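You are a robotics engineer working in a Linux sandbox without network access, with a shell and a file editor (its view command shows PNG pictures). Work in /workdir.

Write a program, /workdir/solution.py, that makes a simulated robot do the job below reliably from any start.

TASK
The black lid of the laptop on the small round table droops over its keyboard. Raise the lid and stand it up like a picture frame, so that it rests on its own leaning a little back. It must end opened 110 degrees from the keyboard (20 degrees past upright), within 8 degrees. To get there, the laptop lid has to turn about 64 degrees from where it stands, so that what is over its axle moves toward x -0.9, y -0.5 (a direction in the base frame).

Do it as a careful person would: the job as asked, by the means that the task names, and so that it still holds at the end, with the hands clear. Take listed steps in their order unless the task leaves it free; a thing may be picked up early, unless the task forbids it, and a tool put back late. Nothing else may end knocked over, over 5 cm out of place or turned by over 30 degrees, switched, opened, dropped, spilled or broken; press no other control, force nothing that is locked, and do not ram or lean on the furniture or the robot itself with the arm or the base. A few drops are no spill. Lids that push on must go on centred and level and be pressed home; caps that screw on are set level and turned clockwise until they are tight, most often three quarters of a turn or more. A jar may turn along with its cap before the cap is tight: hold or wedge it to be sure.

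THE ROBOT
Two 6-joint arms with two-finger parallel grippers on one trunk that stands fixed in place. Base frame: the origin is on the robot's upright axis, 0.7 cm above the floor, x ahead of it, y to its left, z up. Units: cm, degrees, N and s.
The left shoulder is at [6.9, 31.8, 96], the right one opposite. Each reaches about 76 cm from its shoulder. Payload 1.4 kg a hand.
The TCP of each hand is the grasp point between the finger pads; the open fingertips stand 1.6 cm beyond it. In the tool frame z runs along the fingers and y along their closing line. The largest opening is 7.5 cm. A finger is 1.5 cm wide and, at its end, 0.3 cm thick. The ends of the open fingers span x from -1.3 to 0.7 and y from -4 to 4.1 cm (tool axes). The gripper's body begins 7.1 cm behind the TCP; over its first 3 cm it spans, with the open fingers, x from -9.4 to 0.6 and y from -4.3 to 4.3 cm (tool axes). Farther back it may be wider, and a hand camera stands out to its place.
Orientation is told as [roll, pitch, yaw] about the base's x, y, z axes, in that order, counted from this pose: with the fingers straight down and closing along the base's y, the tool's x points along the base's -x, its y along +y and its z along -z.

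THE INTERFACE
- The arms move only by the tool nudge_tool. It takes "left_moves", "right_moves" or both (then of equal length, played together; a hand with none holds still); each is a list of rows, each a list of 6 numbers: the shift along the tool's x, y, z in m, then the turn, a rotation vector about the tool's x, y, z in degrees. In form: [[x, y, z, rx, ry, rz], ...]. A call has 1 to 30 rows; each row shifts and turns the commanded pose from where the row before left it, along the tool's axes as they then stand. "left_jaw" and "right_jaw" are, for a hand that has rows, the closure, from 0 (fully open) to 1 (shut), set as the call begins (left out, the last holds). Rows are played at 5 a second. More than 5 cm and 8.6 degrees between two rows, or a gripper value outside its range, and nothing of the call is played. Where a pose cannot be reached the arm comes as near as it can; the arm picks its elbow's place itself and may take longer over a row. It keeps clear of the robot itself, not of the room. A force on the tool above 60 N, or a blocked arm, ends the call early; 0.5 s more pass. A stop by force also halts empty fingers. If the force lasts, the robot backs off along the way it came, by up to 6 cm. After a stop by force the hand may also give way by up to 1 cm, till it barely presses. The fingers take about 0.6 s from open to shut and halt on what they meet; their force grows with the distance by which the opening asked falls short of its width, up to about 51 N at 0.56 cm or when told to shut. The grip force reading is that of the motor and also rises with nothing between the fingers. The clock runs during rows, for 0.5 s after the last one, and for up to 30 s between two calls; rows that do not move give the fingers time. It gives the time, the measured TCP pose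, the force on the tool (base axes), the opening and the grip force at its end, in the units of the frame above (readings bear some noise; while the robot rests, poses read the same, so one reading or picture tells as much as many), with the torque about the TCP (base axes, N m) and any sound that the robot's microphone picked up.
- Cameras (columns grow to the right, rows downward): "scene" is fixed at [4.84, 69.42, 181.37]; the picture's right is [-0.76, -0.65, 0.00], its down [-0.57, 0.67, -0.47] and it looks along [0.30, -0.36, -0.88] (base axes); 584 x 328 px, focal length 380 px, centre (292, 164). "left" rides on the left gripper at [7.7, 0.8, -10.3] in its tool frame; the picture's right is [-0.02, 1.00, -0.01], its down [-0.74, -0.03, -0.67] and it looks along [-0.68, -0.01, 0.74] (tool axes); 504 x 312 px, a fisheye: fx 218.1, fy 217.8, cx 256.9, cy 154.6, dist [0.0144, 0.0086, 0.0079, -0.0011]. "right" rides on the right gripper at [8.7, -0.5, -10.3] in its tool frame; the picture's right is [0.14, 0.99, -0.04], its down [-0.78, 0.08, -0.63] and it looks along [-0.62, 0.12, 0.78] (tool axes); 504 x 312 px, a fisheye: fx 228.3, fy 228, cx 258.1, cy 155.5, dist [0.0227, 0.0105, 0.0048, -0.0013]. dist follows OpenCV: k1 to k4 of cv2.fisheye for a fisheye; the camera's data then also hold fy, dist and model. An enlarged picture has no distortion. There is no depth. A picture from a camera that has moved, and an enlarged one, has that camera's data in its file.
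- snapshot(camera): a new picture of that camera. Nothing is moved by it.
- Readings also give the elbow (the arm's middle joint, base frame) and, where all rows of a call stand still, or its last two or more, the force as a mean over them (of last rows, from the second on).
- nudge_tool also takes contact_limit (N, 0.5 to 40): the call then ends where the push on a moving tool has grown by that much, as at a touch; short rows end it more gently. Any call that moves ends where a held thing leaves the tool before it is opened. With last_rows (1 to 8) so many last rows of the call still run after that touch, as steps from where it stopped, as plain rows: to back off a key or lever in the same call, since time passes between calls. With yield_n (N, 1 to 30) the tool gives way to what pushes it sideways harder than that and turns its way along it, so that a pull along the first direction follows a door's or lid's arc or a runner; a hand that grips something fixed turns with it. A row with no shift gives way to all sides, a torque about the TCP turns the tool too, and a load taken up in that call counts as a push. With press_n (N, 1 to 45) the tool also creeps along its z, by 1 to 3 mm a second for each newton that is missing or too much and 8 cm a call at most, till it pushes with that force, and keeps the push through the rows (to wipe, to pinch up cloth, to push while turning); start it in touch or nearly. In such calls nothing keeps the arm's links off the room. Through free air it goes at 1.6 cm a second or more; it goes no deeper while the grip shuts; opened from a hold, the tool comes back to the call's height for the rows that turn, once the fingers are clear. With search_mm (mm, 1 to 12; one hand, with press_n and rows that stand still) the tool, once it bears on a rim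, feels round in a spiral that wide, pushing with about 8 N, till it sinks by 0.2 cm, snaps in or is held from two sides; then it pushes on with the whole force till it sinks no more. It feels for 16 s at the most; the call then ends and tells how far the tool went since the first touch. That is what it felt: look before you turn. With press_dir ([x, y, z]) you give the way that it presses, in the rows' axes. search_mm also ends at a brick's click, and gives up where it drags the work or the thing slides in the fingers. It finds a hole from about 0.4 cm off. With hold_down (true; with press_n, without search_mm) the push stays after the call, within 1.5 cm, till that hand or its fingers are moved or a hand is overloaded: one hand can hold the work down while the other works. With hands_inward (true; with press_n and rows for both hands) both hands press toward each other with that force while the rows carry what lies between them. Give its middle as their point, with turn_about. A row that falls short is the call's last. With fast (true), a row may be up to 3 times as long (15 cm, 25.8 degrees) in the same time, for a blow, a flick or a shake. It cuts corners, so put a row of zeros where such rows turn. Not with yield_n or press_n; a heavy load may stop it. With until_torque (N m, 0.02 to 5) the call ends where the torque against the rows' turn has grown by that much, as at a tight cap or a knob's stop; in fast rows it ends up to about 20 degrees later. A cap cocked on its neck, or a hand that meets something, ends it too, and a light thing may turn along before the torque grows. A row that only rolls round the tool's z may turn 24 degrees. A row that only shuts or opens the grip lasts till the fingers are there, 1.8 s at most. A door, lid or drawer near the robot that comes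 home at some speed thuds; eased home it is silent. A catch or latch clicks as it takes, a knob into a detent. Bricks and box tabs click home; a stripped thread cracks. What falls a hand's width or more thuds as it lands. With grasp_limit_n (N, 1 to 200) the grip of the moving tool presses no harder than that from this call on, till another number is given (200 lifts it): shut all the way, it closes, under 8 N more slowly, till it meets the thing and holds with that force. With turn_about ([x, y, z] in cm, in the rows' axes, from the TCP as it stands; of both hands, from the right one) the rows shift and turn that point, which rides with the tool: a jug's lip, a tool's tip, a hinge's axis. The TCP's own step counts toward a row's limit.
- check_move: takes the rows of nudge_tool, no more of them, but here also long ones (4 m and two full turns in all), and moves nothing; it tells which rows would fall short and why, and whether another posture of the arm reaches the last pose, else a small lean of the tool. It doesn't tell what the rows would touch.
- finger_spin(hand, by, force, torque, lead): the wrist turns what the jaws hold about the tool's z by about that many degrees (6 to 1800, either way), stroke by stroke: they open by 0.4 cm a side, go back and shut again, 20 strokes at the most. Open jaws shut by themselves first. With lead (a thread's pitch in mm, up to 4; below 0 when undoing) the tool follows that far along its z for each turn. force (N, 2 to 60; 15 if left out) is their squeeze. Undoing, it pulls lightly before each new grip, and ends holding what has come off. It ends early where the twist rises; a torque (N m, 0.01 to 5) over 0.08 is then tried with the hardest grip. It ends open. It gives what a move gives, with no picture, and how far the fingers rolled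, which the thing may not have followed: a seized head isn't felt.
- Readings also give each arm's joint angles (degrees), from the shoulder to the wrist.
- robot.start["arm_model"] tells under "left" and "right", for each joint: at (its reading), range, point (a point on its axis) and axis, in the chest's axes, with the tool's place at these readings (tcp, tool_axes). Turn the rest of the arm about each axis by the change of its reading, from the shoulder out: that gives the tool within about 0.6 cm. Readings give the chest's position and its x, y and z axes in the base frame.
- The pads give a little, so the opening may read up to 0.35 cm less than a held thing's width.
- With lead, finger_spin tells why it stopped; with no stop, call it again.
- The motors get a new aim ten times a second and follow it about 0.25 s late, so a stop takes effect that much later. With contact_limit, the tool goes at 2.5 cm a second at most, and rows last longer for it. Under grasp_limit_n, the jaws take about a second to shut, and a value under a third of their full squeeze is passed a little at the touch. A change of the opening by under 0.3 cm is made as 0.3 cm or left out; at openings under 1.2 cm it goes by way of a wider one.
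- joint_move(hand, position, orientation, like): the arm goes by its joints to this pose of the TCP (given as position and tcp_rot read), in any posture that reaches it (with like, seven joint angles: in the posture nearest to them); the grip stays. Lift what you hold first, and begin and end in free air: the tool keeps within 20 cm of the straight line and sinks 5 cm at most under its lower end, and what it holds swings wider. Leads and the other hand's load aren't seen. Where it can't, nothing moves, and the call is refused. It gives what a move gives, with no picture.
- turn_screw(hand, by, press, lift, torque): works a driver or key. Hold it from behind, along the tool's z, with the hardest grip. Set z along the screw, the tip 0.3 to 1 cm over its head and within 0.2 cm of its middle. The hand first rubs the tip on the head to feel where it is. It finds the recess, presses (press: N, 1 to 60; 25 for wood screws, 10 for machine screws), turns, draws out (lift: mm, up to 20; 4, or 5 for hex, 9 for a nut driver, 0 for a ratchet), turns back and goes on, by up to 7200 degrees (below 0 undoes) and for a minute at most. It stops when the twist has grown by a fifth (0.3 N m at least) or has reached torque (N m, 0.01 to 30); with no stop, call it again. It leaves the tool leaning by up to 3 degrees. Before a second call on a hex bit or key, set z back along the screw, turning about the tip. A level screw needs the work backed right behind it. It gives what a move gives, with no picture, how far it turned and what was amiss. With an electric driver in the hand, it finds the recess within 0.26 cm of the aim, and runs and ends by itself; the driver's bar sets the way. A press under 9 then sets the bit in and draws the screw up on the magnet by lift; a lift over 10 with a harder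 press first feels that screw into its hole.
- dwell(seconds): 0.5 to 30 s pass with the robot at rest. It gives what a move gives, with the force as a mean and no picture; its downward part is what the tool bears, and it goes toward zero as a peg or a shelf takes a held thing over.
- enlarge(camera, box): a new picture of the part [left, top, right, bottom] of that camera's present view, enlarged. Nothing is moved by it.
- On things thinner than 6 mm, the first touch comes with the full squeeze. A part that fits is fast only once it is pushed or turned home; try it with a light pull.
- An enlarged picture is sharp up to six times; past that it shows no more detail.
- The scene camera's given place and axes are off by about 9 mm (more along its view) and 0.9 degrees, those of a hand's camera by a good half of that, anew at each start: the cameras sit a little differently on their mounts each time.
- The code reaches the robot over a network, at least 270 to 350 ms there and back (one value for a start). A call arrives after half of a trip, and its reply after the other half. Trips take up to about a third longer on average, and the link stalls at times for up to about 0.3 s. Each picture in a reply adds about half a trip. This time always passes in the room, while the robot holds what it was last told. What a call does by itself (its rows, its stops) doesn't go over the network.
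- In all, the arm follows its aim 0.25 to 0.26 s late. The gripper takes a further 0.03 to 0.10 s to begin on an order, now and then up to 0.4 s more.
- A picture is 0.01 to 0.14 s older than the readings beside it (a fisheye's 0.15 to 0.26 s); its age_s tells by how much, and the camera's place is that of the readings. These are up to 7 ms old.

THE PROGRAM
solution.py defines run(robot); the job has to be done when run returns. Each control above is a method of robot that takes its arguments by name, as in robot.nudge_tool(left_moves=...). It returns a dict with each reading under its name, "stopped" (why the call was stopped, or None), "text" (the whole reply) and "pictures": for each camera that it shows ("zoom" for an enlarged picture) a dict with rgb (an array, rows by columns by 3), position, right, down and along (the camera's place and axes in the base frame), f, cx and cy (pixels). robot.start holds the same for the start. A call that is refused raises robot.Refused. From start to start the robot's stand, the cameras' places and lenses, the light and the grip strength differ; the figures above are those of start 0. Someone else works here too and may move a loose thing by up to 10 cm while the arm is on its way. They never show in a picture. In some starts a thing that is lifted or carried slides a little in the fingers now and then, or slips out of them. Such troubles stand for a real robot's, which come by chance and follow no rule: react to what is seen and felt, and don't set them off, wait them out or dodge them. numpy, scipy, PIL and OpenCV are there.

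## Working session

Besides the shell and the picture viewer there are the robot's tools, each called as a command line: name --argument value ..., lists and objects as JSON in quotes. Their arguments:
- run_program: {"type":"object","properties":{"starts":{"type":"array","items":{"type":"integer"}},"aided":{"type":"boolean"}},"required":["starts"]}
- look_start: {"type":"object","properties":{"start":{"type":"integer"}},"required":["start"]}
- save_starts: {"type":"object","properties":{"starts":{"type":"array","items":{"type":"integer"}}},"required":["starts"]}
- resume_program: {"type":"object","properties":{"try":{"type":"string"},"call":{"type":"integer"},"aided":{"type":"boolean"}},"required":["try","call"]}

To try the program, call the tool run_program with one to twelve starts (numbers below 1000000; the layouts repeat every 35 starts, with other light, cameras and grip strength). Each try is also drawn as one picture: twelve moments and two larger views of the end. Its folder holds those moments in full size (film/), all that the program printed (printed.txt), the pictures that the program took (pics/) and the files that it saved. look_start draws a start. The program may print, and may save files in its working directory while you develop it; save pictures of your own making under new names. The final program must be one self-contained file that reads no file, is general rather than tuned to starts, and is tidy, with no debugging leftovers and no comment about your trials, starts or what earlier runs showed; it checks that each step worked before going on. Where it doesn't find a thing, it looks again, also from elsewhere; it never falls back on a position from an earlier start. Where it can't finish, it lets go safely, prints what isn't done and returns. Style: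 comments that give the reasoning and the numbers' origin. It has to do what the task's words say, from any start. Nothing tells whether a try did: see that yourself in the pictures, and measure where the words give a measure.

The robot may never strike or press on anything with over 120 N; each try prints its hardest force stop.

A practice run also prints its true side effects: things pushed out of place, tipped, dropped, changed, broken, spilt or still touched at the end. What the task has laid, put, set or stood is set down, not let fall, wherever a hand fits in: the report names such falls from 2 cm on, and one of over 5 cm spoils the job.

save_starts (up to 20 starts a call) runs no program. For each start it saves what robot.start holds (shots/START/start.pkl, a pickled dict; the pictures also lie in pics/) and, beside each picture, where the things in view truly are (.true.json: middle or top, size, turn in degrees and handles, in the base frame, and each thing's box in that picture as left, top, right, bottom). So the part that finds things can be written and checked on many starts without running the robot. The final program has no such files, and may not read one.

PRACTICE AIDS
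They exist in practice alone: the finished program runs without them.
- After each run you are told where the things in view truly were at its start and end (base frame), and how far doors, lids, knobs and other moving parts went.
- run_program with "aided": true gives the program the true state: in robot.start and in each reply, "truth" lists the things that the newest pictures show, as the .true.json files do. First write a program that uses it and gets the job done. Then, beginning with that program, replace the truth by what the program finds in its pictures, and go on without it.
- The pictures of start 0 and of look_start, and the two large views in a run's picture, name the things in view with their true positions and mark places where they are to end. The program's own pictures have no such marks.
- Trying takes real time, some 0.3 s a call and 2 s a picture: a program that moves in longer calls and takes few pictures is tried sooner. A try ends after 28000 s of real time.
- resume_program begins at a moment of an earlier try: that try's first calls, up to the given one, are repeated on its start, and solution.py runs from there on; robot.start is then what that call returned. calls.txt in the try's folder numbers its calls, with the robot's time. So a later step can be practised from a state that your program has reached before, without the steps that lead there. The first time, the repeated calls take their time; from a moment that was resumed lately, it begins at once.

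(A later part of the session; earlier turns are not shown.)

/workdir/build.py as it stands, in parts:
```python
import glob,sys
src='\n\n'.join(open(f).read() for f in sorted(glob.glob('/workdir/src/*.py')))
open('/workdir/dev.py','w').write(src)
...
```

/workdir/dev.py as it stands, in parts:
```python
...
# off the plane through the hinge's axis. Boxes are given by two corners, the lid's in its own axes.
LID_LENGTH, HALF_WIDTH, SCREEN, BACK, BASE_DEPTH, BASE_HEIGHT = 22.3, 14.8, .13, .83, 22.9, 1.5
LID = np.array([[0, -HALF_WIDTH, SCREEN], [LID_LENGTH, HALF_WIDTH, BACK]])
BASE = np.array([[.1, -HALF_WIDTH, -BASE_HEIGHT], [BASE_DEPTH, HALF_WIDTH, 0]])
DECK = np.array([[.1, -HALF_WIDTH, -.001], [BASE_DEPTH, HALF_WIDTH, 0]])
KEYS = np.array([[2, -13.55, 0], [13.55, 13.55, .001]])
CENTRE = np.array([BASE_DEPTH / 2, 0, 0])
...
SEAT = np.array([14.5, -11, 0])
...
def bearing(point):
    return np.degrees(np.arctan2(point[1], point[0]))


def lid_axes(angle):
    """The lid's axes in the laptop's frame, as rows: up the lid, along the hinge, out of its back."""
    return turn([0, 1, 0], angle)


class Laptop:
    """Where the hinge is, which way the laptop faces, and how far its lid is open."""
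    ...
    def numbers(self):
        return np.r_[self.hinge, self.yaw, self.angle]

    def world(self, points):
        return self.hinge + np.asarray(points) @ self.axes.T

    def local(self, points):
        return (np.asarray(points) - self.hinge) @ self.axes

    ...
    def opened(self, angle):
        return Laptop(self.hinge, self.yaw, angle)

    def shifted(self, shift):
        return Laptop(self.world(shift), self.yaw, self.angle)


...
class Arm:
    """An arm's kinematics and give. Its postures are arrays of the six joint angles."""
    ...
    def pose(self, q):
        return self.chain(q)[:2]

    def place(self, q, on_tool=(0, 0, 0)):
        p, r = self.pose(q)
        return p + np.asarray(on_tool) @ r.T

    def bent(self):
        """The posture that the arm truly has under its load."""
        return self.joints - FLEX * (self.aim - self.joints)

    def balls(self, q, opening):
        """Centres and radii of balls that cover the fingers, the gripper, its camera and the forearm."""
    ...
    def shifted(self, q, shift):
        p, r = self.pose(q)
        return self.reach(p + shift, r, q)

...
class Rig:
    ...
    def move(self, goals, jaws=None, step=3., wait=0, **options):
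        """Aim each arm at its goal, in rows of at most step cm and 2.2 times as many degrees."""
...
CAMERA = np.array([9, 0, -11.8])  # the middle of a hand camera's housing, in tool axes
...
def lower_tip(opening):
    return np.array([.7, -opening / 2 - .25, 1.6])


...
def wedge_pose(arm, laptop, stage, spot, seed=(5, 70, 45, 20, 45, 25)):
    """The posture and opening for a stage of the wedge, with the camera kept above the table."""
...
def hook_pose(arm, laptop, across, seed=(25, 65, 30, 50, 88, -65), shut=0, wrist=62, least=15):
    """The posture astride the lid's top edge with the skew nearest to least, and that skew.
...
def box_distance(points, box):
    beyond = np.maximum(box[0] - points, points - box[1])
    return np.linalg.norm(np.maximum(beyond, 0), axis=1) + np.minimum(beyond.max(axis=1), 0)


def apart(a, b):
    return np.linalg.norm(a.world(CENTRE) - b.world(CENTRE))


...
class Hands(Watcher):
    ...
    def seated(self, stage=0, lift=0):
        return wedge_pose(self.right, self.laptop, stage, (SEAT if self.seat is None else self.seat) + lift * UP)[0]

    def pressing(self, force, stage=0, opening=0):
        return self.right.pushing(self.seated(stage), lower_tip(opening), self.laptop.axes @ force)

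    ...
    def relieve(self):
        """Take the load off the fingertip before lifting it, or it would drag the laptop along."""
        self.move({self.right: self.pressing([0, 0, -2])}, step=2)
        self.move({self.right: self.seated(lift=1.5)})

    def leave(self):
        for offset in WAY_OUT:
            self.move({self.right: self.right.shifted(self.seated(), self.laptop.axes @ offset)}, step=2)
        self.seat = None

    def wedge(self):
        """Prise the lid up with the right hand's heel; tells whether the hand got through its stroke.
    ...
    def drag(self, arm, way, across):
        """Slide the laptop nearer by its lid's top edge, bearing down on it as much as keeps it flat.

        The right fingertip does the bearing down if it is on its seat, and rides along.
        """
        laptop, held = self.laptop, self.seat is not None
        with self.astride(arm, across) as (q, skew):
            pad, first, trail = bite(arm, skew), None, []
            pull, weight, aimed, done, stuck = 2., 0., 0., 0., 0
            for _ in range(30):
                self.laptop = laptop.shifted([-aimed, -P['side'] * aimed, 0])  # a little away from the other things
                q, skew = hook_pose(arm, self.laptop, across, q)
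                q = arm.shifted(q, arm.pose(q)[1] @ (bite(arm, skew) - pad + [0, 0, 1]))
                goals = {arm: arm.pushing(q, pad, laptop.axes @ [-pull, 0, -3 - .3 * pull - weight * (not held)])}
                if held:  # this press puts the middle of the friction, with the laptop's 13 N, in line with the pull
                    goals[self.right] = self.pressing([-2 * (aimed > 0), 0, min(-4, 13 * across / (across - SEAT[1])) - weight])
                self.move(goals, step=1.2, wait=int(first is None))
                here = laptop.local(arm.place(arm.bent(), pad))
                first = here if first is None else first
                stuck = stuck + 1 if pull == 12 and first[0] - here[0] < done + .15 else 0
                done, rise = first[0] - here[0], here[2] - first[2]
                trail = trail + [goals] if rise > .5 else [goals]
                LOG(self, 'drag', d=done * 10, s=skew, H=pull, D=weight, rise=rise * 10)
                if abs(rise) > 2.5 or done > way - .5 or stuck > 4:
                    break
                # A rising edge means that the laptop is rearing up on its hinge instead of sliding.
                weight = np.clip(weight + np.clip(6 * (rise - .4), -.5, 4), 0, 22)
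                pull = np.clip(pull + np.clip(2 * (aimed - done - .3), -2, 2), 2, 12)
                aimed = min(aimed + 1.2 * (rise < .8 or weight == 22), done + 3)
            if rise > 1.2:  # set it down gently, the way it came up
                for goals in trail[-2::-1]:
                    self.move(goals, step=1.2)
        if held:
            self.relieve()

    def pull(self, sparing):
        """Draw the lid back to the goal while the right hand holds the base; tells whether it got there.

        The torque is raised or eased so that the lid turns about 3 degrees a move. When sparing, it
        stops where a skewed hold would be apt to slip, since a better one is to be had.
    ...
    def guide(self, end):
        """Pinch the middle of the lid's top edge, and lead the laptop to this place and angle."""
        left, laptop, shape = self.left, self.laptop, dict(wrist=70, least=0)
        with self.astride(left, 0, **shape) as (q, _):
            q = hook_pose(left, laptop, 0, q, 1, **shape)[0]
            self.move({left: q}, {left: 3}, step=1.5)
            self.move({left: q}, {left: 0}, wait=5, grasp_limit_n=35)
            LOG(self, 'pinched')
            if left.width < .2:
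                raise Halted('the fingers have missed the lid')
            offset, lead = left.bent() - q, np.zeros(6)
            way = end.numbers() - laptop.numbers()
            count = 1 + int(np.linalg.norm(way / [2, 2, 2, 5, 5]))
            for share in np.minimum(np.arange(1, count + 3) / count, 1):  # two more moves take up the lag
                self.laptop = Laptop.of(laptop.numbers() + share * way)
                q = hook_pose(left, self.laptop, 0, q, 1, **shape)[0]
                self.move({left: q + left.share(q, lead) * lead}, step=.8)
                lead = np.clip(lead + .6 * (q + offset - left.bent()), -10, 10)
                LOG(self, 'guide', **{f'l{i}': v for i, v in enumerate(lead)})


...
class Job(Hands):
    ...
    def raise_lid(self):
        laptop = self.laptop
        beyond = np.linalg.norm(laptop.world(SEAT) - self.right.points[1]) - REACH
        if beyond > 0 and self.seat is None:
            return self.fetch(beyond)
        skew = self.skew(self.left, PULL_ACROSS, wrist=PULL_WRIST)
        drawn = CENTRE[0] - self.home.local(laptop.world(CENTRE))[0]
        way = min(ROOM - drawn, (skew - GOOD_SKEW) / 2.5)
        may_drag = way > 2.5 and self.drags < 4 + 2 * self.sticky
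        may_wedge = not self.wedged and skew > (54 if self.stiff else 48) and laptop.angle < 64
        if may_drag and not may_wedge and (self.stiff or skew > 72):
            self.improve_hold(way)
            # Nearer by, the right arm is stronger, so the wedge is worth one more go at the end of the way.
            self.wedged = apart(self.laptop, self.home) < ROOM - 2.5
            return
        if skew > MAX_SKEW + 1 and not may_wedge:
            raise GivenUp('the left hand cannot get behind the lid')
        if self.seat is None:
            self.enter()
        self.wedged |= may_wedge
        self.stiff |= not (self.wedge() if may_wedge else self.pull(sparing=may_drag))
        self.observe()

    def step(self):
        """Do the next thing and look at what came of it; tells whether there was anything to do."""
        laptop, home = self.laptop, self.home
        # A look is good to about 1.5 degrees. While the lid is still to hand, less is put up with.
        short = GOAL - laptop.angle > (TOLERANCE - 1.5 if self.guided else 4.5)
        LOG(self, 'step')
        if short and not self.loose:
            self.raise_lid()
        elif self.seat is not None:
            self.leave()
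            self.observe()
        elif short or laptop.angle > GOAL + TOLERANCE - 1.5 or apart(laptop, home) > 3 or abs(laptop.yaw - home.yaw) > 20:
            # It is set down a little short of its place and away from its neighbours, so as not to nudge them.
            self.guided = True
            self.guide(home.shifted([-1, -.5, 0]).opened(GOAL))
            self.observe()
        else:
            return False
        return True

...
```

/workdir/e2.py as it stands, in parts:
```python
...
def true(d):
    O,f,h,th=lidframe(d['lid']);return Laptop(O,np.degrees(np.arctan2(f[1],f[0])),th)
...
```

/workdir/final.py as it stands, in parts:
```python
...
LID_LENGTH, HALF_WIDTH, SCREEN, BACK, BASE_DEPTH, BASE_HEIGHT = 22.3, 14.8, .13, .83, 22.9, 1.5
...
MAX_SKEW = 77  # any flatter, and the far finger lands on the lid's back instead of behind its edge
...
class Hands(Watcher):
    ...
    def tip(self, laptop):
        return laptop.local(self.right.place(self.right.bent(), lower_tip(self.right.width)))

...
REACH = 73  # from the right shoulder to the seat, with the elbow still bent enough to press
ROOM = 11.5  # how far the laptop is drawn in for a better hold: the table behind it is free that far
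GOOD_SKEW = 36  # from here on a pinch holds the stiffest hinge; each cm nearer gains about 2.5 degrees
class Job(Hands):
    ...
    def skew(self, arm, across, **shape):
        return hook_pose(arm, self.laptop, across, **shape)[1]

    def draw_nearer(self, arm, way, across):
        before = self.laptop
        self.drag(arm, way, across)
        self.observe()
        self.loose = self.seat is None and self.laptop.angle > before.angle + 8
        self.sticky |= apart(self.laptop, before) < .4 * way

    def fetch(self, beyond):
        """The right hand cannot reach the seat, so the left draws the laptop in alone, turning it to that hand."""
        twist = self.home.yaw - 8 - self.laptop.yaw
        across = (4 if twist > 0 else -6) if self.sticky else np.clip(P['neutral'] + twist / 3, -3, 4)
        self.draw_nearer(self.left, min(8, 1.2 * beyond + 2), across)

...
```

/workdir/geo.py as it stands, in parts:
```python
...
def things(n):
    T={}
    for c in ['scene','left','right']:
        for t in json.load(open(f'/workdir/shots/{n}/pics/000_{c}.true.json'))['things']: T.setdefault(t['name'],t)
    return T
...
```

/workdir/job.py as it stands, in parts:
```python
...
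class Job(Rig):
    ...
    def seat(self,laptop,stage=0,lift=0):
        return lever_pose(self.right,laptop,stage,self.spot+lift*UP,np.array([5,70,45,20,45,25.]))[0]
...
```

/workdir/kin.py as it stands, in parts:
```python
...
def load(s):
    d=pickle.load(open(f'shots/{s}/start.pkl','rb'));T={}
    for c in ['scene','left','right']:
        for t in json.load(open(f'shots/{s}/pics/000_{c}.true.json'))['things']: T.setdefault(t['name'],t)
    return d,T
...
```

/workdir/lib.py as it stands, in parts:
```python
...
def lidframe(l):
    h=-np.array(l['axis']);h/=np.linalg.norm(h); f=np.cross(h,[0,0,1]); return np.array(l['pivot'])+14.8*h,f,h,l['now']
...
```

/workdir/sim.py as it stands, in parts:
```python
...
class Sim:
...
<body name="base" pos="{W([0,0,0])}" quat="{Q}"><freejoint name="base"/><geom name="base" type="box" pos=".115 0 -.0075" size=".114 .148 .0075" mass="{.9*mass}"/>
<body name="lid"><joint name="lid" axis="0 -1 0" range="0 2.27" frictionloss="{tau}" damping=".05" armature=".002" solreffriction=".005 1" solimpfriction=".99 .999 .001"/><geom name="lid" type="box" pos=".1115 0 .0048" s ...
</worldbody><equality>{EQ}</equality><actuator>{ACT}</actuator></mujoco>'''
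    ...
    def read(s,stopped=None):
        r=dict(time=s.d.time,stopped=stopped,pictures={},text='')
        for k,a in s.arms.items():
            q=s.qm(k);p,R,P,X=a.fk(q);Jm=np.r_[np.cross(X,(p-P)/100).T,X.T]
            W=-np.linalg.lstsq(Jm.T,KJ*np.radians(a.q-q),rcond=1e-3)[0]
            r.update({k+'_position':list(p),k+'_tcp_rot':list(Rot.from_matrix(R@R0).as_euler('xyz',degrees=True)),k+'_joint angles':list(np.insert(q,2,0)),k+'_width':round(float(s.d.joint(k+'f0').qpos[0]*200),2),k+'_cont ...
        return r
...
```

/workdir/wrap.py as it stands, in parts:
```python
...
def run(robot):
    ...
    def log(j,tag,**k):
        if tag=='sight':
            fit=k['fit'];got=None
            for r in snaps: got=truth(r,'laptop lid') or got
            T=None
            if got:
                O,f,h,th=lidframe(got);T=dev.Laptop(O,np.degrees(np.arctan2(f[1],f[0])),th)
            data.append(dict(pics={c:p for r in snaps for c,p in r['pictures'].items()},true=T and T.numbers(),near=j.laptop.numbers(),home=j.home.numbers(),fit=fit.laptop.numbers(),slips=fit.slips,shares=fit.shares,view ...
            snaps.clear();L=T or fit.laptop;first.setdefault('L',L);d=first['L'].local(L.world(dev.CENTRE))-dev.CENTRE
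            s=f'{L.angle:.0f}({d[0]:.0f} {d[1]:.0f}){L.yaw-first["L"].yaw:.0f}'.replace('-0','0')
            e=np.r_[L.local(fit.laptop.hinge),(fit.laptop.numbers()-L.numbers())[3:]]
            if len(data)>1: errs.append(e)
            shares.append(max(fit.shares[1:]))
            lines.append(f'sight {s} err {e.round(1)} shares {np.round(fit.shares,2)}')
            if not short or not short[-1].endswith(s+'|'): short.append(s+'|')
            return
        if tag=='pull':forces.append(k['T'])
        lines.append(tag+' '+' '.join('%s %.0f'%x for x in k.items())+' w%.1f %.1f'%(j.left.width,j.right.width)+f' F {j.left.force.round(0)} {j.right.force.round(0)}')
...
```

```bash
cd /workdir && grep -h pinched runs/036*/log.txt | cut -c1-30; cat > ed.py <<'EOF'
import glob
def sub(a,b,cnt=1):
    hits=[f for f in glob.glob('/workdir/src/*.py') if a in open(f).read()]
    assert len(hits)==1,(len(hits),a)
    s=open(hits[0]).read();assert s.count(a)==cnt,(s.count(a),a);open(hits[0],'w').write(s.replace(a,b))
EOF
python - <<'EOF'
from ed import sub
sub("22.3, 14.8, .13, .83, 22.9, 1.5","22.2, 14.8, .4, .9, 22.9, 1.5")
sub("[[0, -HALF_WIDTH, SCREEN]","[[-.2, -HALF_WIDTH, SCREEN]")
sub("[[2, -13.55, 0], [13.55, 13.55, .001]]","[[2.35, -13.55, 0], [13.35, 13.55, .001]]")
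sub("pull, weight, aimed, done, stuck = 2., 0., 0., 0., 0","pull, most, weight, aimed, done, stuck = 2., 18 if held else 12, 0., 0., 0., 0")
sub("pull == 12","pull == most")
sub("-2, 2), 2, 12)","-2, 2), 2, most)")
sub("""                    goals[self.right] = self.pressing([-2 * (aimed > 0), 0, min(-4, 13 * across / (across - SEAT[1])) - weight])
""","""                    press = np.clip(13 * across / (SEAT[1] - across), 4, 16) + weight
                    goals[self.right] = self.pressing([-max(2, .2 * press) * (aimed > 0), 0, -press])
""")
sub("""        self.stiff |= not (self.wedge() if may_wedge else self.pull(sparing=may_drag))
""","""        self.stiff |= not (self.wedge() if may_wedge else self.pull(sparing=may_drag))
        if self.laptop.angle > GOAL - TOLERANCE:  # the left hand sees such a lid edge on
            self.leave()
""")
sub("""        self.relieve()
        return goal - angle < 8
""","""        self.relieve()
        if lifted > 1.5:  # the base has come up, so the fingertip needs a longer lever
            self.seat[0] = min(self.seat[0] + 2.5, BASE_DEPTH - 3)
            self.move({self.right: self.seated(lift=1.5)})
        return goal - angle < TOLERANCE
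""")
sub("""        elif short or laptop.angle > GOAL + TOLERANCE - 1.5 or apart(laptop, home) > 3 or abs(laptop.yaw - home.yaw) > 20:
            # It is set down a little short of its place and away from its neighbours, so as not to nudge them.
            self.guided = True
            self.guide(home.shifted([-1, -.5, 0]).opened(GOAL))
""","""        elif short or over or apart(laptop, home) > 3.8 or abs(laptop.yaw - home.yaw) > 20:
            # The cable on the palm rest slips off when the laptop is drawn in, and is pushed ahead of it on
            # the way back. Stopping 2.5 cm short keeps both of them within 5 cm of their places.
            self.guided = True
            self.guide(home.shifted([-2.5, 0, 0]).opened(GOAL if short or over else laptop.angle))
""")
sub("""        LOG(self, 'step')
""","""        over = laptop.angle - GOAL > TOLERANCE - 2.5
""")
s=open('sim.py').read().replace('pos=".1115 0 .0048" size=".1115 .148 .0035"','pos=".11 0 .0065" size=".112 .148 .0025"');open('sim.py','w').write(s)
EOF
python try2.py "[R(n,1) for n in (7,16,22,29,33,1)]"; python try2.py "R(11,1)" "drag|off" 2>&1| cut -c1-170 | awk 'NR%3==1' | head -40
```

```text
pinched  w0.5 0.0 F [ 3. -3.  
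pinched  w0.5 0.0 F [ 3. -4.  
pinched  w0.5 0.0 F [ 4. -4.  
pinched  w0.6 0.0 F [ 2. -1.  
FAIL 7,1 t4.5 p0.88 m0.53 |L-0 47(-8 -1)-3|L+1 47(-16 -1)-6|P 49(-16 -1)-7|P 57(-15 2)-3|P 58(-14 8)29|L-3 58(-16 8)31|L-6 58(-17 7)31|L-6 58(-16 8)30|L-6 58(-17 7)30|L-6 58(-17 7)30|L-6 58(-16 8)30|L-6 58(-17 7)30|L-6 58(-16 8)29|L-6 58(-17 7)29|L-6 58(-16 7)29|L-6 58(-17 7)29|L-6 58(-17 7)29|L-6 58(-18 7)29|L-6 58(-17 7)29|L-6 58(-17 7)29| tilt 73 {(rightcam, lid): 48, (base, small parts box): 44, (rightbrk, lid): 13, (lid, table): 15, (leftcam, lid): 2} Not done: the steps have run out
ok 16,1 t1.6 p0.77 m0.51 |W 61(0 0)0|D+2 60(-5 1)7|P 106(-5 1)7|G 106(-4 0)1|G 106(-4 0)1|G 106(-4 0)1|G 106(-4 0)1|G 106(-4 0)1|G 106(-4 0)1|G 106(-4 0)1|G 106(-4 0)1|G 106(-3 0)1| tilt 2 {(rightcam, lid): 3} 
ok 22,1 t3.7 p0.47 m0.5 |W 62(-0 0)-0|D+2 63(-3 1)7|D-2 64(-11 0)12|P 111(-11 1)13|G 101(-10 0)7|P 111(-10 0)7|G 111(-2 1)2| tilt 6 {(base, water bottle): 49, (leftcam, lid): 1} 
ok 29,1 t2.9 p0.56 m0.53 |W 66(-0 -0)-1|P 69(-0 -0)-0|D-4 70(-2 -0)-0|D-4 70(-2 -0)-1|D-3 71(-2 -0)-1|D-3 71(-2 -0)-1|D-3 71(-2 -0)-1|D-4 72(-2 -0)-1|P 112(-2 -0)-0| tilt 20  
ok 33,1 t2.5 p0.66 m0.4 |W 68(-0 0)-1|P 69(0 -0)-0|D-2 69(-9 -1)-1|D-3 69(-11 -1)-2|P 110(-11 -1)-2|G 109(-3 -1)-1| tilt 1  
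ok 1,1 t4.6 p0.58 m0.53 |D+0 63(-7 1)9|P 64(-7 1)9|D-8 64(-11 0)6|P 115(-11 0)6|G 115(-1 0)0| tilt 6 {(leftcam, lid): 13} 
drag d 0 s 69 H 2 D 0 rise 0 w0.0| th 45.6 d(-0.8 -0.4) yaw -3.0 tilt 0.0 rcam>lid [2 -1 -3] rf1>lid [-4 -2 -2]
drag d 4 s 48 H 6 D 4 rise 14 w0.0| th 45.6 d(-0.8 -0.4) yaw -3.0 tilt 0.0 rcam>lid [7 -2 -13] rf1>lid [-14 -2 -1]
drag d 0 s 65 H 2 D 0 rise 0 w0.0| th 44.1 d(-0.8 -0.4) yaw -2.9 tilt 0.0 rf0>lid [3 -0 -3] rf1>lid [-5 -1 -3]
drag d 13 s 55 H 6 D 0 rise -9 w0.0| th 44.1 d(-2.1 -1.0) yaw -6.2 tilt 0.0 rf1>lid [-11 -0 -7]
off  w0.0| th 44.1 d(-5.8 -1.8) yaw -13.7 tilt 0.0 
off  w0.0| th 43.2 d(-6.0 0.5) yaw -11.6 tilt 0.0 
drag d 0 s 20 H 4 D 0 rise -0 w0.0| th 41.5 d(-4.0 1.7) yaw -4.9 tilt 0.0 lid>small parts box [-1 1 -0] rcam>lid [2 0 -1] rf1>lid [-11 3 -4]
drag d 7 s 24 H 10 D 0 rise 3 w0.0| th 41.5 d(-4.2 1.6) yaw -5.8 tilt 1.3 lid>small parts box [-8 9 1] rcam>lid [2 -0 -1] rf1>lid [-17 6 -7]
off  w0.0| th 41.6 d(-5.4 0.7) yaw -9.5 tilt 0.0 
off  w0.0| th 40.1 d(-3.4 2.1) yaw -3.3 tilt 0.0 lid>small parts box [-1 1 -1]
drag d 0 s 54 H 4 D 0 rise -7 w0.0| th 40.1 d(-3.5 2.1) yaw -3.6 tilt 0.0 lid>small parts box [-3 3 -0] rf1>lid [-8 -1 -4]
off  w0.0| th 40.1 d(-6.8 0.1) yaw -14.7 tilt 0.0 lid>small parts box [-2 3 0]
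```

```bash
cd /workdir && python - <<'EOF'
from ed import sub
sub("""            offset, lead = left.bent() - q, np.zeros(6)
            way = end.numbers() - laptop.numbers()
            count = 1 + int(np.linalg.norm(way / [2, 2, 2, 5, 5]))
            for share in np.minimum(np.arange(1, count + 3) / count, 1):  # two more moves take up the lag
                self.laptop = Laptop.of(laptop.numbers() + share * way)
                q = hook_pose(left, self.laptop, 0, q, 1, **shape)[0]
                self.move({left: q + left.share(q, lead) * lead}, step=.8)
                lead = np.clip(lead + .6 * (q + offset - left.bent()), -10, 10)
                LOG(self, 'guide', **{f'l{i}': v for i, v in enumerate(lead)})
""","""            offset, way = left.bent() - q, end.numbers() - laptop.numbers()
            # The lead begins as 3 N against the table's friction, and then takes up whatever lag is left.
            lead = left.lead(q, laptop.hinge + 8 * UP, 3 * way[:3] / max(1, np.linalg.norm(way[:3])))
            count = 1 + int(np.linalg.norm(way / [2, 2, 2, 5, 5]))
            for share in np.minimum(np.arange(1, count + 8) / count, 1):
                self.laptop = Laptop.of(laptop.numbers() + share * way)
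                q = hook_pose(left, self.laptop, 0, q, 1, **shape)[0]
                self.move({left: q + left.share(q, lead) * lead}, step=.8)
                lead = np.clip(lead + .6 * (q + offset - left.bent()), -15, 15)
                LOG(self, 'guide', **{f'l{i}': v for i, v in enumerate(lead)}, lag=10 * np.linalg.norm(left.place(q + offset) - left.place(left.bent())))
                if share == 1 and np.linalg.norm((left.place(q + offset) - left.place(left.bent()))[:2]) < .4:
                    break
""")
EOF
python try2.py "R(7,1)" "pull|straddled" 2>&1 | sed -n '24,52p' | cut -c1-200|sed 's/pull j4//'; python try2.py "R(29,1)" "drag" 2>&1 | sed -n '1,22p' | awk 'NR%2'| cut -c1-200
```

```text
 79 s 40 T 34 sh 100 est 52 r 229 z 4 w5.1| th 51.6 d(-16.6 -0.6) yaw -6.3 tilt 1.6 f0>lid [-39 5 -5] f1>lid [14 -2 -5] rcam>lid [9 4 -4] rf1>base [0 1 -19]
 81 s 40 T 38 sh 100 est 53 r 229 z 6 w5.0| th 51.7 d(-16.6 -0.6) yaw -6.1 tilt 2.1 f0>lid [-45 7 -7] f1>lid [18 -3 -6] rcam>lid [4 2 -1] rf1>base [7 3 -22]
 82 s 39 T 42 sh 100 est 55 r 228 z 8 w4.7| th 52.3 d(-16.7 -0.5) yaw -5.7 tilt 3.0 f0>lid [-50 7 -10] f1>lid [22 -4 -6] rcam>lid [4 2 -1] rf1>base [8 3 -23]
 81 s 38 T 45 sh 100 est 57 r 227 z 12 w4.4| th 53.1 d(-16.9 -0.4) yaw -5.3 tilt 4.4 f0>lid [-54 6 -13] f1>lid [26 -3 -4] rcam>lid [5 3 -1] rf1>base [8 4 -23]
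 79 s 36 T 46 sh 100 est 60 r 226 z 14 w4.0| th 54.9 d(-17.0 -0.3) yaw -5.1 tilt 5.4 f0>lid [-55 6 -15] f1>lid [29 -4 -2] rcam>lid [6 3 -1] rf1>base [7 4 -23]
 77 s 34 T 47 sh 100 est 63 r 225 z 18 w3.7| th 57.1 d(-17.1 -0.3) yaw -5.0 tilt 6.5 f0>lid [-53 -9 -12] f1>lid [31 9 -4] rcam>lid [6 4 -1] rf1>base [5 1 -21]
straddled skew 38 est 53 r 240 w7.5| th 57.2 d(-14.1 2.2) yaw -0.7 tilt 0.0 base>small parts box [3 28 -0] f0>lid [-10 0 -1] rcam>lid [22 21 -16]
 59 s 35 T 0 sh 100 est 55 r 248 z -15 w7.5| th 57.3 d(-14.1 2.2) yaw -0.7 tilt 0.0 base>small parts box [3 23 -1] f0>lid [-10 0 1] rcam>lid [23 20 -17]
 63 s 37 T 6 sh 100 est 55 r 248 z -15 w7.5| th 57.3 d(-14.1 2.2) yaw -0.7 tilt 0.0 base>small parts box [2 20 -2] f0>lid [-12 -0 -1] rcam>lid [25 20 -18]
 67 s 37 T 11 sh 100 est 55 r 248 z -15 w7.5| th 57.3 d(-14.1 2.2) yaw -0.7 tilt 0.0 base>small parts box [1 15 -3] f0>lid [-15 0 -2] rcam>lid [26 21 -18]
 71 s 37 T 16 sh 100 est 55 r 247 z -15 w7.5| th 57.3 d(-14.1 2.2) yaw -0.7 tilt 0.0 base>small parts box [0 13 2] f0>lid [-18 0 -4] rcam>lid [26 20 -19]
 75 s 37 T 21 sh 100 est 56 r 247 z -15 w6.5| th 57.4 d(-14.1 2.2) yaw -0.8 tilt 1.2 base>small parts box [-0 7 2] f0>lid [-20 0 -6] rcam>lid [27 20 -19]
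 75 s 36 T 22 sh 100 est 57 r 246 z -15 w5.5| th 57.4 d(-14.1 2.2) yaw -0.8 tilt 1.9 base>small parts box [-0 11 4] f0>lid [-20 0 -7] rcam>lid [27 20 -19]
 76 s 36 T 24 sh 100 est 58 r 245 z -15 w4.4| th 57.4 d(-14.2 2.2) yaw -0.8 tilt 2.8 base>small parts box [1 15 5] f0>lid [-20 1 -7] rcam>lid [28 20 -19]
 73 s 36 T 25 sh 100 est 58 r 245 z -15 w4.0| th 57.4 d(-14.2 2.2) yaw -0.8 tilt 3.2 base>small parts box [2 17 3] f0>lid [-27 1 -8] f1>lid [8 -0 -2] rcam>lid [28 20 -18]
 74 s 36 T 30 sh 100 est 58 r 245 z -15 w4.0| th 57.4 d(-14.2 2.2) yaw -0.8 tilt 3.3 base>small parts box [1 19 6] f0>lid [-32 2 -9] f1>lid [13 -1 -3] rcam>lid [28 21 -19]
 75 s 35 T 35 sh 100 est 59 r 245 z -15 w3.9| th 57.4 d(-14.2 2.2) yaw -0.8 tilt 3.8 base>small parts box [2 26 8] f0>lid [-39 2 -12] f1>lid [18 -1 -3] rcam>lid [28 20 -19]
 76 s 35 T 39 sh 100 est 60 r 244 z -15 w3.7| th 57.5 d(-14.2 2.2) yaw -0.9 tilt 5.3 base>small parts box [1 29 10] f0>lid [-44 1 -16] f1>lid [23 0 -3] rcam>lid [29 20 -18]
 76 s 34 T 42 sh 100 est 63 r 243 z -15 w3.2| th 57.5 d(-14.4 2.2) yaw -0.9 tilt 8.3 base>small parts box [-1 24 8] f0>lid [-46 0 -20] f1>lid [27 1 0] rcam>lid [34 17 -17] rf0>base [-0 3 0]
 73 s 32 T 42 sh 100 est 65 r 242 z -15 w3.0| th 57.6 d(-14.5 2.2) yaw -0.9 tilt 10.7 base>small parts box [-0 31 10] f0>lid [-47 -1 -20] f1>lid [29 1 2] rcam>lid [37 14 -15] rf0>base [-1 5 1]
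 71 s 30 T 43 sh 100 est 67 r 241 z -15 w2.9| th 57.7 d(-14.6 2.2) yaw -0.9 tilt 12.4 base>small parts box [-0 29 9] f0>lid [-48 -3 -20] f1>lid [31 2 4] rcam>lid [38 13 -17] rf0>base [-2 7 1]
 70 s 29 T 46 sh 100 est 68 r 241 z -15 w2.9| th 57.8 d(-14.6 2.2) yaw -0.8 tilt 13.3 base>small parts box [1 39 12] f0>lid [-52 -3 -20] f1>lid [34 3 5] rcam>lid [40 13 -19] rf0>base [-3 9 1]
 71 s 28 T 49 sh 100 est 70 r 240 z -15 w2.7| th 57.9 d(-14.7 2.2) yaw -0.8 tilt 15.1 base>small parts box [1 41 13] f0>lid [-53 -1 -23] f1>lid [35 1 7] rcam>lid [41 13 -18] rf0>base [-3 9 1]
 71 s 27 T 52 sh 100 est 74 r 238 z -15 w2.3| th 58.0 d(-14.9 2.3) yaw -0.3 tilt 19.6 base>small parts box [-3 33 10] f0>lid [-51 1 -28] f1>lid [35 0 11] rcam>lid [40 12 -14] rf0>base [-1 8 -0]
 69 s 24 T 51 sh 100 est 87 r 226 z -16 w0.5| th 58.0 d(-15.2 2.4) yaw 2.9 tilt 38.5 base>small parts box [3 28 8] f0>lid [-49 0 -14] f1>lid [43 4 -0] rcam>lid [27 8 -2] rf0>base [-3 13 -1]
 63 s 16 T 45 sh 100 est 92 r 215 z -16 w0.5| th 58.0 d(-14.6 3.9) yaw 1.1 tilt 49.3 base>small parts box [3 2 -3] f0>lid [-46 0 -19] f1>lid [39 -2 17] rcam>lid [14 5 2] rf0>base [-1 2 -0]
 59 s 14 T 42 sh 100 est 95 r 208 z -16 w0.5| th 58.0 d(-14.9 4.2) yaw 0.5 tilt 54.1 f0>lid [-45 0 -21] f1>lid [36 -4 23] rcam>lid [6 2 4] rbrk>lid [5 4 0]
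 56 s 15 T 42 sh 100 est 98 r 202 z -16 w0.5| th 58.0 d(-15.4 4.6) yaw 1.1 tilt 58.2 f0>lid [-44 -3 -20] f1>lid [33 -1 27] rcam>lid [9 2 6] rbrk>lid [3 1 1]
 53 s 15 T 42 sh 100 est 102 r 198 z -17 w0.5| th 58.0 d(-16.0 4.8) yaw 2.9 tilt 61.9 f0>lid [-44 -3 -21] f1>lid [30 -0 29] rcam>lid [11 2 4] rbrk>lid [2 1 0]
drag d 0 s 52 H 2 D 0 rise 0 w7.5| th 69.4 d(-0.0 -0.0) yaw -0.1 tilt 0.0 f0>lid [-4 1 -4] rf1>base [2 1 -7]
drag d 5 s 48 H 4 D 0 rise 0 w7.5| th 69.5 d(-0.5 -0.1) yaw -0.3 tilt 0.0 f0>lid [-9 0 -4] rf1>base [-3 -0 -8]
drag d 35 s 45 H 8 D 0 rise 4 w7.5| th 69.6 d(-1.8 -0.1) yaw -0.6 tilt 4.2 f0>lid [-11 -1 -6] rf1>base [-2 -0 -9]
drag d 69 s 42 H 11 D 2 rise 4 w7.5| th 69.7 d(-2.3 -0.1) yaw -0.6 tilt 13.0 f0>lid [-10 -1 -9] rf1>base [-1 1 -13]
drag d 0 s 48 H 2 D 0 rise 0 w7.5| th 69.8 d(-1.7 -0.1) yaw -0.5 tilt 0.0 f0>lid [-4 1 -4] rf1>base [2 0 -7]
drag d 6 s 45 H 4 D 0 rise 1 w7.5| th 70.0 d(-1.8 -0.1) yaw -0.7 tilt 1.1 f0>lid [-10 0 -4] rf1>base [-2 -0 -7]
drag d 38 s 42 H 8 D 0 rise 6 w7.5| th 70.1 d(-2.1 -0.1) yaw -0.7 tilt 9.2 f0>lid [-9 -1 -8] rf1>base [-1 0 -9]
drag d 0 s 47 H 2 D 0 rise 0 w7.5| th 70.3 d(-1.7 -0.1) yaw -0.7 tilt 0.0 f0>lid [-3 1 -4] rf1>base [2 1 -6]
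drag d 7 s 44 H 4 D 0 rise 2 w7.5| th 70.4 d(-1.8 -0.2) yaw -0.7 tilt 1.6 f0>lid [-9 1 -4] rf1>base [-2 -0 -6]
drag d 40 s 41 H 8 D 0 rise 7 w7.5| th 70.5 d(-2.2 -0.1) yaw -0.7 tilt 9.7 f0>lid [-9 -1 -8] rf1>base [-1 0 -9]
drag d 0 s 47 H 2 D 0 rise 0 w7.5| th 70.6 d(-1.7 -0.2) yaw -0.7 tilt 0.0 f0>lid [-4 1 -4] rf1>base [2 1 -5]
```

```bash
cd /workdir && cat > s1.py <<'EOF'
from ov import *
from dev import *
st=pickle.load(open('shots/0/start.pkl','rb'));R=Arm(st,'right');Lf=Arm(st,'left')
def info(L,q,op=0):
    p,r=R.pose(q);c=L.local(p+r@CAMERA);e=Rotation.from_matrix(L.axes.T@r).as_euler('ZYZ',degrees=True)-[0,90,0];R.joints=q
    lead=R.lead(q,R.place(q,lower_tip(op)),L.axes@[8,0,-40]);b,rad=R.balls(q,op);d=box_distance(L.local(b)@lid_axes(L.angle).T,LID)-rad
    return f'ypr {e.round(0)} cam {c.round(1)} gap {d.min():.1f}#{d.argmin()} press {40*R.share(q,lead):.0f} q {q.round(0)}'
LS=[Laptop([x,y,75.5],yaw,46) for x,y,yaw in((59,0,-10),(52,-8,-15),(48,2,-10),(41,-5,-15),(34,29,22),(34,29,10),(31,25,22))]
if __name__=='__main__':
  for L in LS:
    print(L.hinge[:2],L.yaw,'%.0f'%np.linalg.norm(L.world(SEAT)-R.points[1]),info(L,wedge_pose(R,L,0,SEAT)[0]))
EOF
python s1.py; for f in runs/03[2346]*/log.txt; do grep "^drag " $f | awk -v f=$f '{if($7>H)H=$7; if($9>D)D=$9; if($11>R)R=$11} END{if(NR)printf "%s H%d D%d r%d; ",substr(f,6,12),H,D,R}'; done
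```

```text
[59.  0.] -10 69 ypr [61. 24. 66.] cam [  1.2 -19.1   2.7] gap 1.8#11 press 22 q [ 2. 92. 24.  9. 46. 40.]
[52. -8.] -15 59 ypr [74. 26. 68.] cam [  3.4 -21.6   3.3] gap 4.4#11 press 30 q [-9. 73. 60.  9. 34. 21.]
[48.  2.] -10 59 ypr [74. 26. 68.] cam [  3.4 -21.7   3.3] gap 4.4#11 press 29 q [ 3. 68. 73. -6. 38. 30.]
[41. -5.] -15 50 ypr [74. 26. 68.] cam [  3.4 -21.7   3.3] gap 4.4#11 press 36 q [ -7.  54. 105. -19.  35.  24.]
[34. 29.] 22 73 ypr [53. 24. 65.] cam [  0.1 -17.3   2.4] gap 0.1#11 press 18 q [40. 93. 24.  1. 58. 49.]
[34. 29.] 10 69 ypr [74. 26. 68.] cam [  3.3 -21.6   3.3] gap 4.4#11 press 21 q [36. 89. 31.  6. 48. 42.]
[31. 25.] 22 68 ypr [69. 25. 67.] cam [  2.4 -20.7   3. ] gap 3.4#11 press 23 q [36. 92. 24. 14. 43. 36.]
032_start10/ H0 D0 r6; 032_start12/ H7 D0 r0; 032_start16/ H0 D0 r7; 032_start34/ H7 D0 r9; 034_start0/l H9 D0 r10; 034_start10/ H4 D0 r0; 034_start12/ H7 D0 r0; 034_start16/ H4 D0 r0; 034_start34/ H12 D22 r16; 034_start9/l H3 D4 r7; 036_start0/l H10 D0 r2; 036_start12/ H6 D0 r0; 036_start3/l H8 D0 r2; 036_start9/l H4 D3 r6; 
```

```bash
cd /workdir && cat > s2.py <<'EOF'
from s1 import *
from geo import things,lidframe
import os
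for n in sorted(map(int,os.listdir('shots'))):
    if n%35 not in(0,7,9,19):continue
    T=things(n);O,f,h,th=lidframe(T['laptop lid']);L=Laptop(O,bearing(f),th)
    import glob,json
    S={}
    for fn in glob.glob(f'shots/{n}/pics/*.true.json'):
        j=json.load(open(fn))
        for t in (j['things'] if isinstance(j,dict) else j):
            if 'screwd' in t['name']: S[tuple(t['centre'])]=t
    print(n,'%.0f'%np.linalg.norm(L.world(SEAT)-R.points[1]),[(L.local(c)[:2].round(0).tolist(),round((t['yaw']-L.yaw)%180),max(t['size'])) for c,t in S.items()])
    if n<35:
      for tw in(-8,-16):
        o=[]
        for d in(14,16,18,20):
            M=Laptop(L.hinge,L.yaw+tw,th);M=Laptop(M.hinge+L.world(CENTRE+[-d,-1,0])-M.world(CENTRE),M.yaw,th)
            q=wedge_pose(R,M,0,SEAT)[0];s=info(M,q);o.append('%d: %.0f %s sk%.0f'%(d,np.linalg.norm(M.world(SEAT)-R.points[1]),s[s.index('gap'):s.index(' q ')].replace('#11',''),hook_pose(Lf,M,-8,wrist=56)[1]))
        print('  ',tw,' | '.join(o))
EOF
python s2.py
```

```text
0 86 [([-24.0, 8.0], 86, 13.6)]
   -8 14: 72 gap 0.7 press 19 sk47 | 16: 70 gap 2.2 press 21 sk45 | 18: 68 gap 3.4 press 23 sk44 | 20: 66 gap 4.4 press 25 sk42
   -16 14: 70 gap 3.4 press 21 sk48 | 16: 68 gap 4.4 press 22 sk47 | 18: 67 gap 4.4 press 23 sk45 | 20: 65 gap 4.4 press 24 sk44
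7 88 [([-24.0, 8.0], 118, 13.2)]
   -8 14: 74 gap -0.7 press 17 sk50 | 16: 72 gap 1.0 press 19 sk48 | 18: 70 gap 2.4 press 21 sk47 | 20: 69 gap 3.6 press 22 sk45
   -16 14: 72 gap 2.2 press 18 sk51 | 16: 71 gap 3.6 press 20 sk49 | 18: 69 gap 4.4 press 21 sk48 | 20: 67 gap 4.4 press 22 sk47
9 89 [([-25.0, 6.0], 139, 13.5), ([-24.0, -0.0], 141, 13.5)]
   -8 14: 74 gap -1.3 press 17 sk35 | 16: 73 gap 0.6 press 18 sk34 | 18: 71 gap 2.1 press 20 sk33 | 20: 69 gap 3.5 press 22 sk32
   -16 14: 73 gap 1.9 press 18 sk35 | 16: 71 gap 3.5 press 19 sk34 | 18: 70 gap 4.6 press 21 sk34 | 20: 68 gap 4.6 press 22 sk33
19 88 [([-29.0, 6.0], 168, 13.1)]
   -8 14: 74 gap -1.0 press 17 sk51 | 16: 72 gap 0.5 press 19 sk49 | 18: 70 gap 1.9 press 21 sk48 | 20: 68 gap 3.2 press 23 sk46
   -16 14: 72 gap 1.8 press 18 sk52 | 16: 70 gap 3.2 press 20 sk51 | 18: 69 gap 4.3 press 22 sk49 | 20: 67 gap 4.4 press 23 sk48
35 86 [([-24.0, 8.0], 86, 13.6)]
```

save_starts --starts '[42,44,54,77,79,89]'

```text
shots/42: start.pkl, pics/000_scene.true.json, pics/000_right.true.json, pics/000_left.true.json
shots/44: start.pkl, pics/000_scene.true.json, pics/000_right.true.json, pics/000_left.true.json
shots/54: start.pkl, pics/000_scene.true.json, pics/000_right.true.json, pics/000_left.true.json
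shots/77: start.pkl, pics/000_scene.true.json, pics/000_right.true.json, pics/000_left.true.json
shots/79: start.pkl, pics/000_scene.true.json, pics/000_right.true.json, pics/000_left.true.json
shots/89: start.pkl, pics/000_scene.true.json, pics/000_right.true.json, pics/000_left.true.json
```

```bash
cd /workdir && for f in runs/03[46]*/log.txt; do grep "^pull " $f | sed 's/.* z //' | awk -v f=$f 'BEGIN{a=99;b=-99}{if($1<a)a=$1; if($1>b)b=$1} END{if(NR)printf "%s %d..%d; ",substr(f,15,2),a,b}'; done; python - <<'EOF'
from ed import sub
sub("""        if lifted > 1.5:  # the base has come up, so the fingertip needs a longer lever
            self.seat[0] = min(self.seat[0] + 2.5, BASE_DEPTH - 3)
            self.move({self.right: self.seated(lift=1.5)})
""","")
sub("lifted = (self.tip(laptop) - self.seat)[2]","strayed = self.tip(laptop) - self.seat")
sub("z=10 * lifted)","f=10 * strayed[0], h=10 * strayed[1], z=10 * strayed[2])")
sub("""                if (goal - angle < 1 or stuck >= 3 or lifted > 1.5 or abs(radius - LID_LENGTH) > 3.5
                        or sparing and torque > np.interp(skew, [45, 52, 70], [7, 3.3, 2.2])):
""","""                slipping = abs(radius - LID_LENGTH) > 3.5 or not -1.2 < strayed[2] < 2 or np.abs(strayed).max() > 5
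                straining = sparing and torque > np.interp(skew, [45, 52, 70], [7, 3.3, 2.2])
                if goal - angle < 1 or stuck >= 3 or slipping or straining:
""")
sub("""        return np.r_[2 * (p + r @ tip - laptop.world(spot)), 30 * (r[2, 1] - wanted[2, 1]),
                     [5, 5, 10] * (r[:, 2] - wanted[:, 2]), 3 * max(0, 2.4 - (r @ (CAMERA - tip))[2])]
""","""        _, across, up = r @ (CAMERA - tip) @ laptop.axes
        return np.r_[2 * (p + r @ tip - laptop.world(spot)), 30 * (r[2, 1] - wanted[2, 1]),
                     [5, 5, 10] * (r[:, 2] - wanted[:, 2]), 3 * max(0, 2.4 - up), max(0, across + 9)]
""")
sub("with the camera kept above the table","with the camera kept off the table and the lid")
sub("""        twist = self.home.yaw - 8 - self.laptop.yaw
        across = (4 if twist > 0 else -6) if self.sticky else np.clip(P['neutral'] + twist / 3, -3, 4)
        self.draw_nearer(self.left, min(8, 1.2 * beyond + 2), across)
""","""        twist = self.home.yaw - 14 - self.laptop.yaw
        across = (4 if twist > 0 else -6) if self.sticky else np.clip(2 + twist / 4, -3, 4)
        self.draw_nearer(self.left, min(8, way), across)
""")
sub("def fetch(self, beyond)","def fetch(self, way)")
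sub("""        beyond = np.linalg.norm(laptop.world(SEAT) - self.right.points[1]) - REACH
        if beyond > 0 and self.seat is None:
            return self.fetch(beyond)
""","""        distance = np.linalg.norm(laptop.world(SEAT) - self.right.points[1])
        if distance > REACH and self.seat is None and self.skew(self.left, 0) < MAX_SKEW:
            return self.fetch(distance - REACH + 2)
""")
sub("way = min(ROOM - drawn, (skew - GOOD_SKEW) / 2.5)","way = max(min(ROOM - drawn, (skew - GOOD_SKEW) / 2.5), distance - STRONG_REACH)")
sub("REACH = 73  # from the right shoulder to the seat, with the elbow still bent enough to press","REACH, STRONG_REACH = 72.5, 66  # from the right shoulder to the seat: there it can press with 19 and 25 N")
sub("-P['side'] * aimed","-.15 * aimed")
sub("""                done, rise = first[0] - here[0], here[2] - first[2]
""","""                done, rise = first[0] - here[0], (self.tip(laptop) - self.seat if held else here - first)[2]
""")
sub("if abs(rise) > 2.5 or","if max(rise, abs(here - first)[2]) > 2.5 or")
sub("P = dict(side=.15, neutral=2.5)","P = {}")
EOF
python s1.py | cut -c1-90; python try2.py "[R(n,1) for n in (7,16,22,29,33,1,9,19)]"; cp final.py solution.py
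```

```text
10 -7..-5; 12 -7..-3; 16 -6..-4; 0/ -2..0; 12 -8..-4; 3/ -7..-1; [59.  0.] -10 69 ypr [62. 24. 65.] cam [  1.2 -19.4   2.4] gap 2.1#11 press 22 q [ 1. 93. 
[52. -8.] -15 59 ypr [74. 26. 68.] cam [  3.4 -21.6   3.3] gap 4.4#11 press 30 q [-9. 73. 
[48.  2.] -10 59 ypr [74. 26. 68.] cam [  3.4 -21.7   3.3] gap 4.4#11 press 29 q [ 3. 68. 
[41. -5.] -15 50 ypr [74. 26. 68.] cam [  3.4 -21.7   3.3] gap 4.4#11 press 36 q [ -7.  54
[34. 29.] 22 73 ypr [55. 23. 65.] cam [ -0.1 -18.1   2.3] gap 0.9#11 press 19 q [39. 93. 2
[34. 29.] 10 69 ypr [74. 26. 68.] cam [  3.3 -21.6   3.3] gap 4.4#11 press 21 q [36. 89. 3
[31. 25.] 22 68 ypr [69. 25. 67.] cam [  2.4 -20.7   3. ] gap 3.4#11 press 23 q [36. 92. 2
ok 7,1 t4.5 p0.88 m0.53 |L-2 47(-8 -1)-4|L-1 47(-16 -1)-8|P 49(-16 -1)-8|D+0 49(-22 -1)-10|P 113(-21 -1)-8|G 113(-3 0)0| tilt 9  
ok 16,1 t1.6 p0.77 m0.51 |W 61(0 0)0|D+2 60(-5 1)7|P 106(-5 1)8|G 106(-3 1)2| tilt 2  
ok 22,1 t3.7 p0.47 m0.5 |W 62(-0 0)-0|D+2 63(-2 1)4|D-2 66(-5 1)7|D-8 67(-9 0)2|D-5 67(-12 -0)2|P 112(-12 -0)2|G 112(-2 1)1| tilt 29 {(base, water bottle): 16} 
ok 29,1 t2.9 p0.56 m0.53 |W 66(-0 -0)-1|P 69(-0 -0)-0|D-4 87(-3 0)1|P 111(-3 0)2| tilt 4  
ok 33,1 t2.5 p0.66 m0.4 |W 68(-0 0)-1|P 69(0 -0)-0|D-2 69(-9 -1)-1|D-3 69(-11 -1)-2|P 110(-11 -1)-2|G 110(-3 -0)-1| tilt 1  
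ok 1,1 t4.6 p0.58 m0.53 |D+0 64(-7 1)9|P 64(-7 1)10|D-8 65(-11 0)6|P 115(-11 0)7|G 115(-2 1)1| tilt 6 {(leftcam, lid): 6} 
ok 9,1 t3.6 p0.87 m0.38 |L-2 64(-8 -1)-3|L-1 65(-17 -1)-5|P 111(-17 -1)-2|G 111(-3 -0)0| tilt 0  
ok 19,1 t3.6 p0.65 m0.58 |L-2 47(-9 -0)-3|L-1 47(-17 -1)-5|P 109(-17 -1)-5|G 109(-2 1)0| tilt 2 {(rightcam, lid): 5} 
```

run_program --starts '[41]'

```text
start 41: the program ran to its end; ended at 101 s after 59 calls; force stops 0; side effects: none; picture: runs/038_start41/film.png
truly, at the start (base frame, cm): laptop lid middle [57.8, 0.8, 86.0], turned to 64.7 degrees (shut 0.0, open 130.0); parts carton middle [49.5, 31.5, 78.9], turned 115.0 degrees; parts box lid middle [52.5, 22.2, 78.8], turned 100.0 degrees; small parts box middle [52.5, 22.2, 76.5], turned 100.0 degrees; small screwdriver middle [28.2, 12.4, 74.8], turned -104.0 degrees; adapter lead middle [62.1, -21.1, 74.4]; water bottle middle [69.7, 21.0, 87.7], turned 104.0 degrees; small screwdriver middle [34.4, 2.1, 74.8], turned 83.0 degrees; bottle cap middle [69.7, 21.0, 102.6], turned 104.0 degrees; laptop middle [64.9, 0.1, 74.9], turned 175.0 degrees
truly, at the end (base frame, cm): laptop lid middle [48.9, 1.5, 85.8], turned to 112.2 degrees (shut 0.0, open 130.0); bottle cap middle [69.7, 21.0, 102.6], turned 104.0 degrees; laptop cable plug middle [61.6, -14.8, 74.9], turned 177.0 degrees; adapter lead middle [62.8, -20.8, 74.4]; parts box lid middle [52.5, 22.2, 78.8], turned 100.0 degrees; water bottle middle [69.7, 21.0, 87.7], turned 104.0 degrees
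truly, parts that move: laptop lid turns from 0 (shut) to 130 (open) degrees: 64.7 at the start, 64 to 112.2 on the way, 112.2 at the end
Done: the lid stands at 112 degrees.
```

```bash
cd /workdir && cp final.py final_v1.py; cp wrap.py solution.py; python try2.py "R(22,1)" "drag|off" 2>&1 | grep -B9 -A3 "tilt 2[0-9]\." | head -20 | cut -c1-170
```

```text
drag d 49 s 53 H 16 D 5 rise 11 w7.5| th 62.8 d(-4.3 0.6) yaw 3.3 tilt 7.0 f0>lid [-13 -3 -12] rf1>base [-2 0 -12]
drag d 50 s 53 H 18 D 9 rise 11 w7.5| th 62.8 d(-4.4 0.7) yaw 3.4 tilt 7.2 f0>lid [-15 -3 -13] rf1>base [-2 -1 -15]
drag d 50 s 53 H 18 D 13 rise 11 w7.5| th 62.9 d(-4.5 0.7) yaw 3.9 tilt 6.9 f0>lid [-16 -3 -13] rf1>base [-3 -2 -18]
drag d 52 s 53 H 18 D 17 rise 8 w7.5| th 62.9 d(-5.3 1.1) yaw 6.6 tilt 5.7 base>water bottle [-0 3 -1] f0>lid [-17 -3 -12] rf1>base [-4 -1 -22]
drag d 52 s 53 H 18 D 20 rise 8 w7.5| th 63.0 d(-5.3 1.1) yaw 6.6 tilt 5.5 base>water bottle [-0 4 -1] f0>lid [-17 -3 -12] rf1>base [-4 -1 -24]
drag d 53 s 51 H 18 D 22 rise 7 w7.5| th 63.2 d(-5.3 1.1) yaw 6.6 tilt 5.5 base>water bottle [-0 1 -0] f0>lid [-18 -3 -12] rf1>base [-6 -2 -27]
drag d 56 s 50 H 18 D 22 rise 8 w7.5| th 63.3 d(-5.4 1.1) yaw 6.6 tilt 6.3 base>water bottle [-0 1 0] f0>lid [-18 -3 -12] rf1>base [-5 -1 -28]
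drag d 61 s 50 H 18 D 22 rise 9 w7.5| th 63.4 d(-5.4 1.1) yaw 6.6 tilt 7.3 base>water bottle [-2 4 1] f0>lid [-18 -3 -12] rf1>base [-5 -1 -28]
drag d 73 s 49 H 18 D 22 rise 10 w7.5| th 63.5 d(-5.7 1.0) yaw 6.6 tilt 10.2 f0>lid [-15 -4 -14] rf1>base [-4 0 -29]
drag d 143 s 48 H 18 D 22 rise 16 w7.5| th 64.6 d(-7.4 0.9) yaw 6.9 tilt 28.0 plate>lid [-0 1 -6] f0>lid [-10 -1 -5] rf1>base [5 5 -35]
off  w7.5| th 65.6 d(-5.3 1.1) yaw 6.7 tilt 0.0 rf1>base [1 -0 -4]
drag d 0 s 59 H 2 D 0 rise -1 w7.5| th 65.5 d(-5.3 1.0) yaw 6.7 tilt 0.0 f0>lid [-6 1 -3] f1>lid [4 0 -2] rf1>base [4 4 -18]
drag d 0 s 56 H 2 D 0 rise -1 w7.5| th 65.5 d(-5.3 1.0) yaw 6.7 tilt 0.0 f0>lid [-7 1 -3] f1>lid [3 0 -1] rf1>base [-1 2 -17]
```

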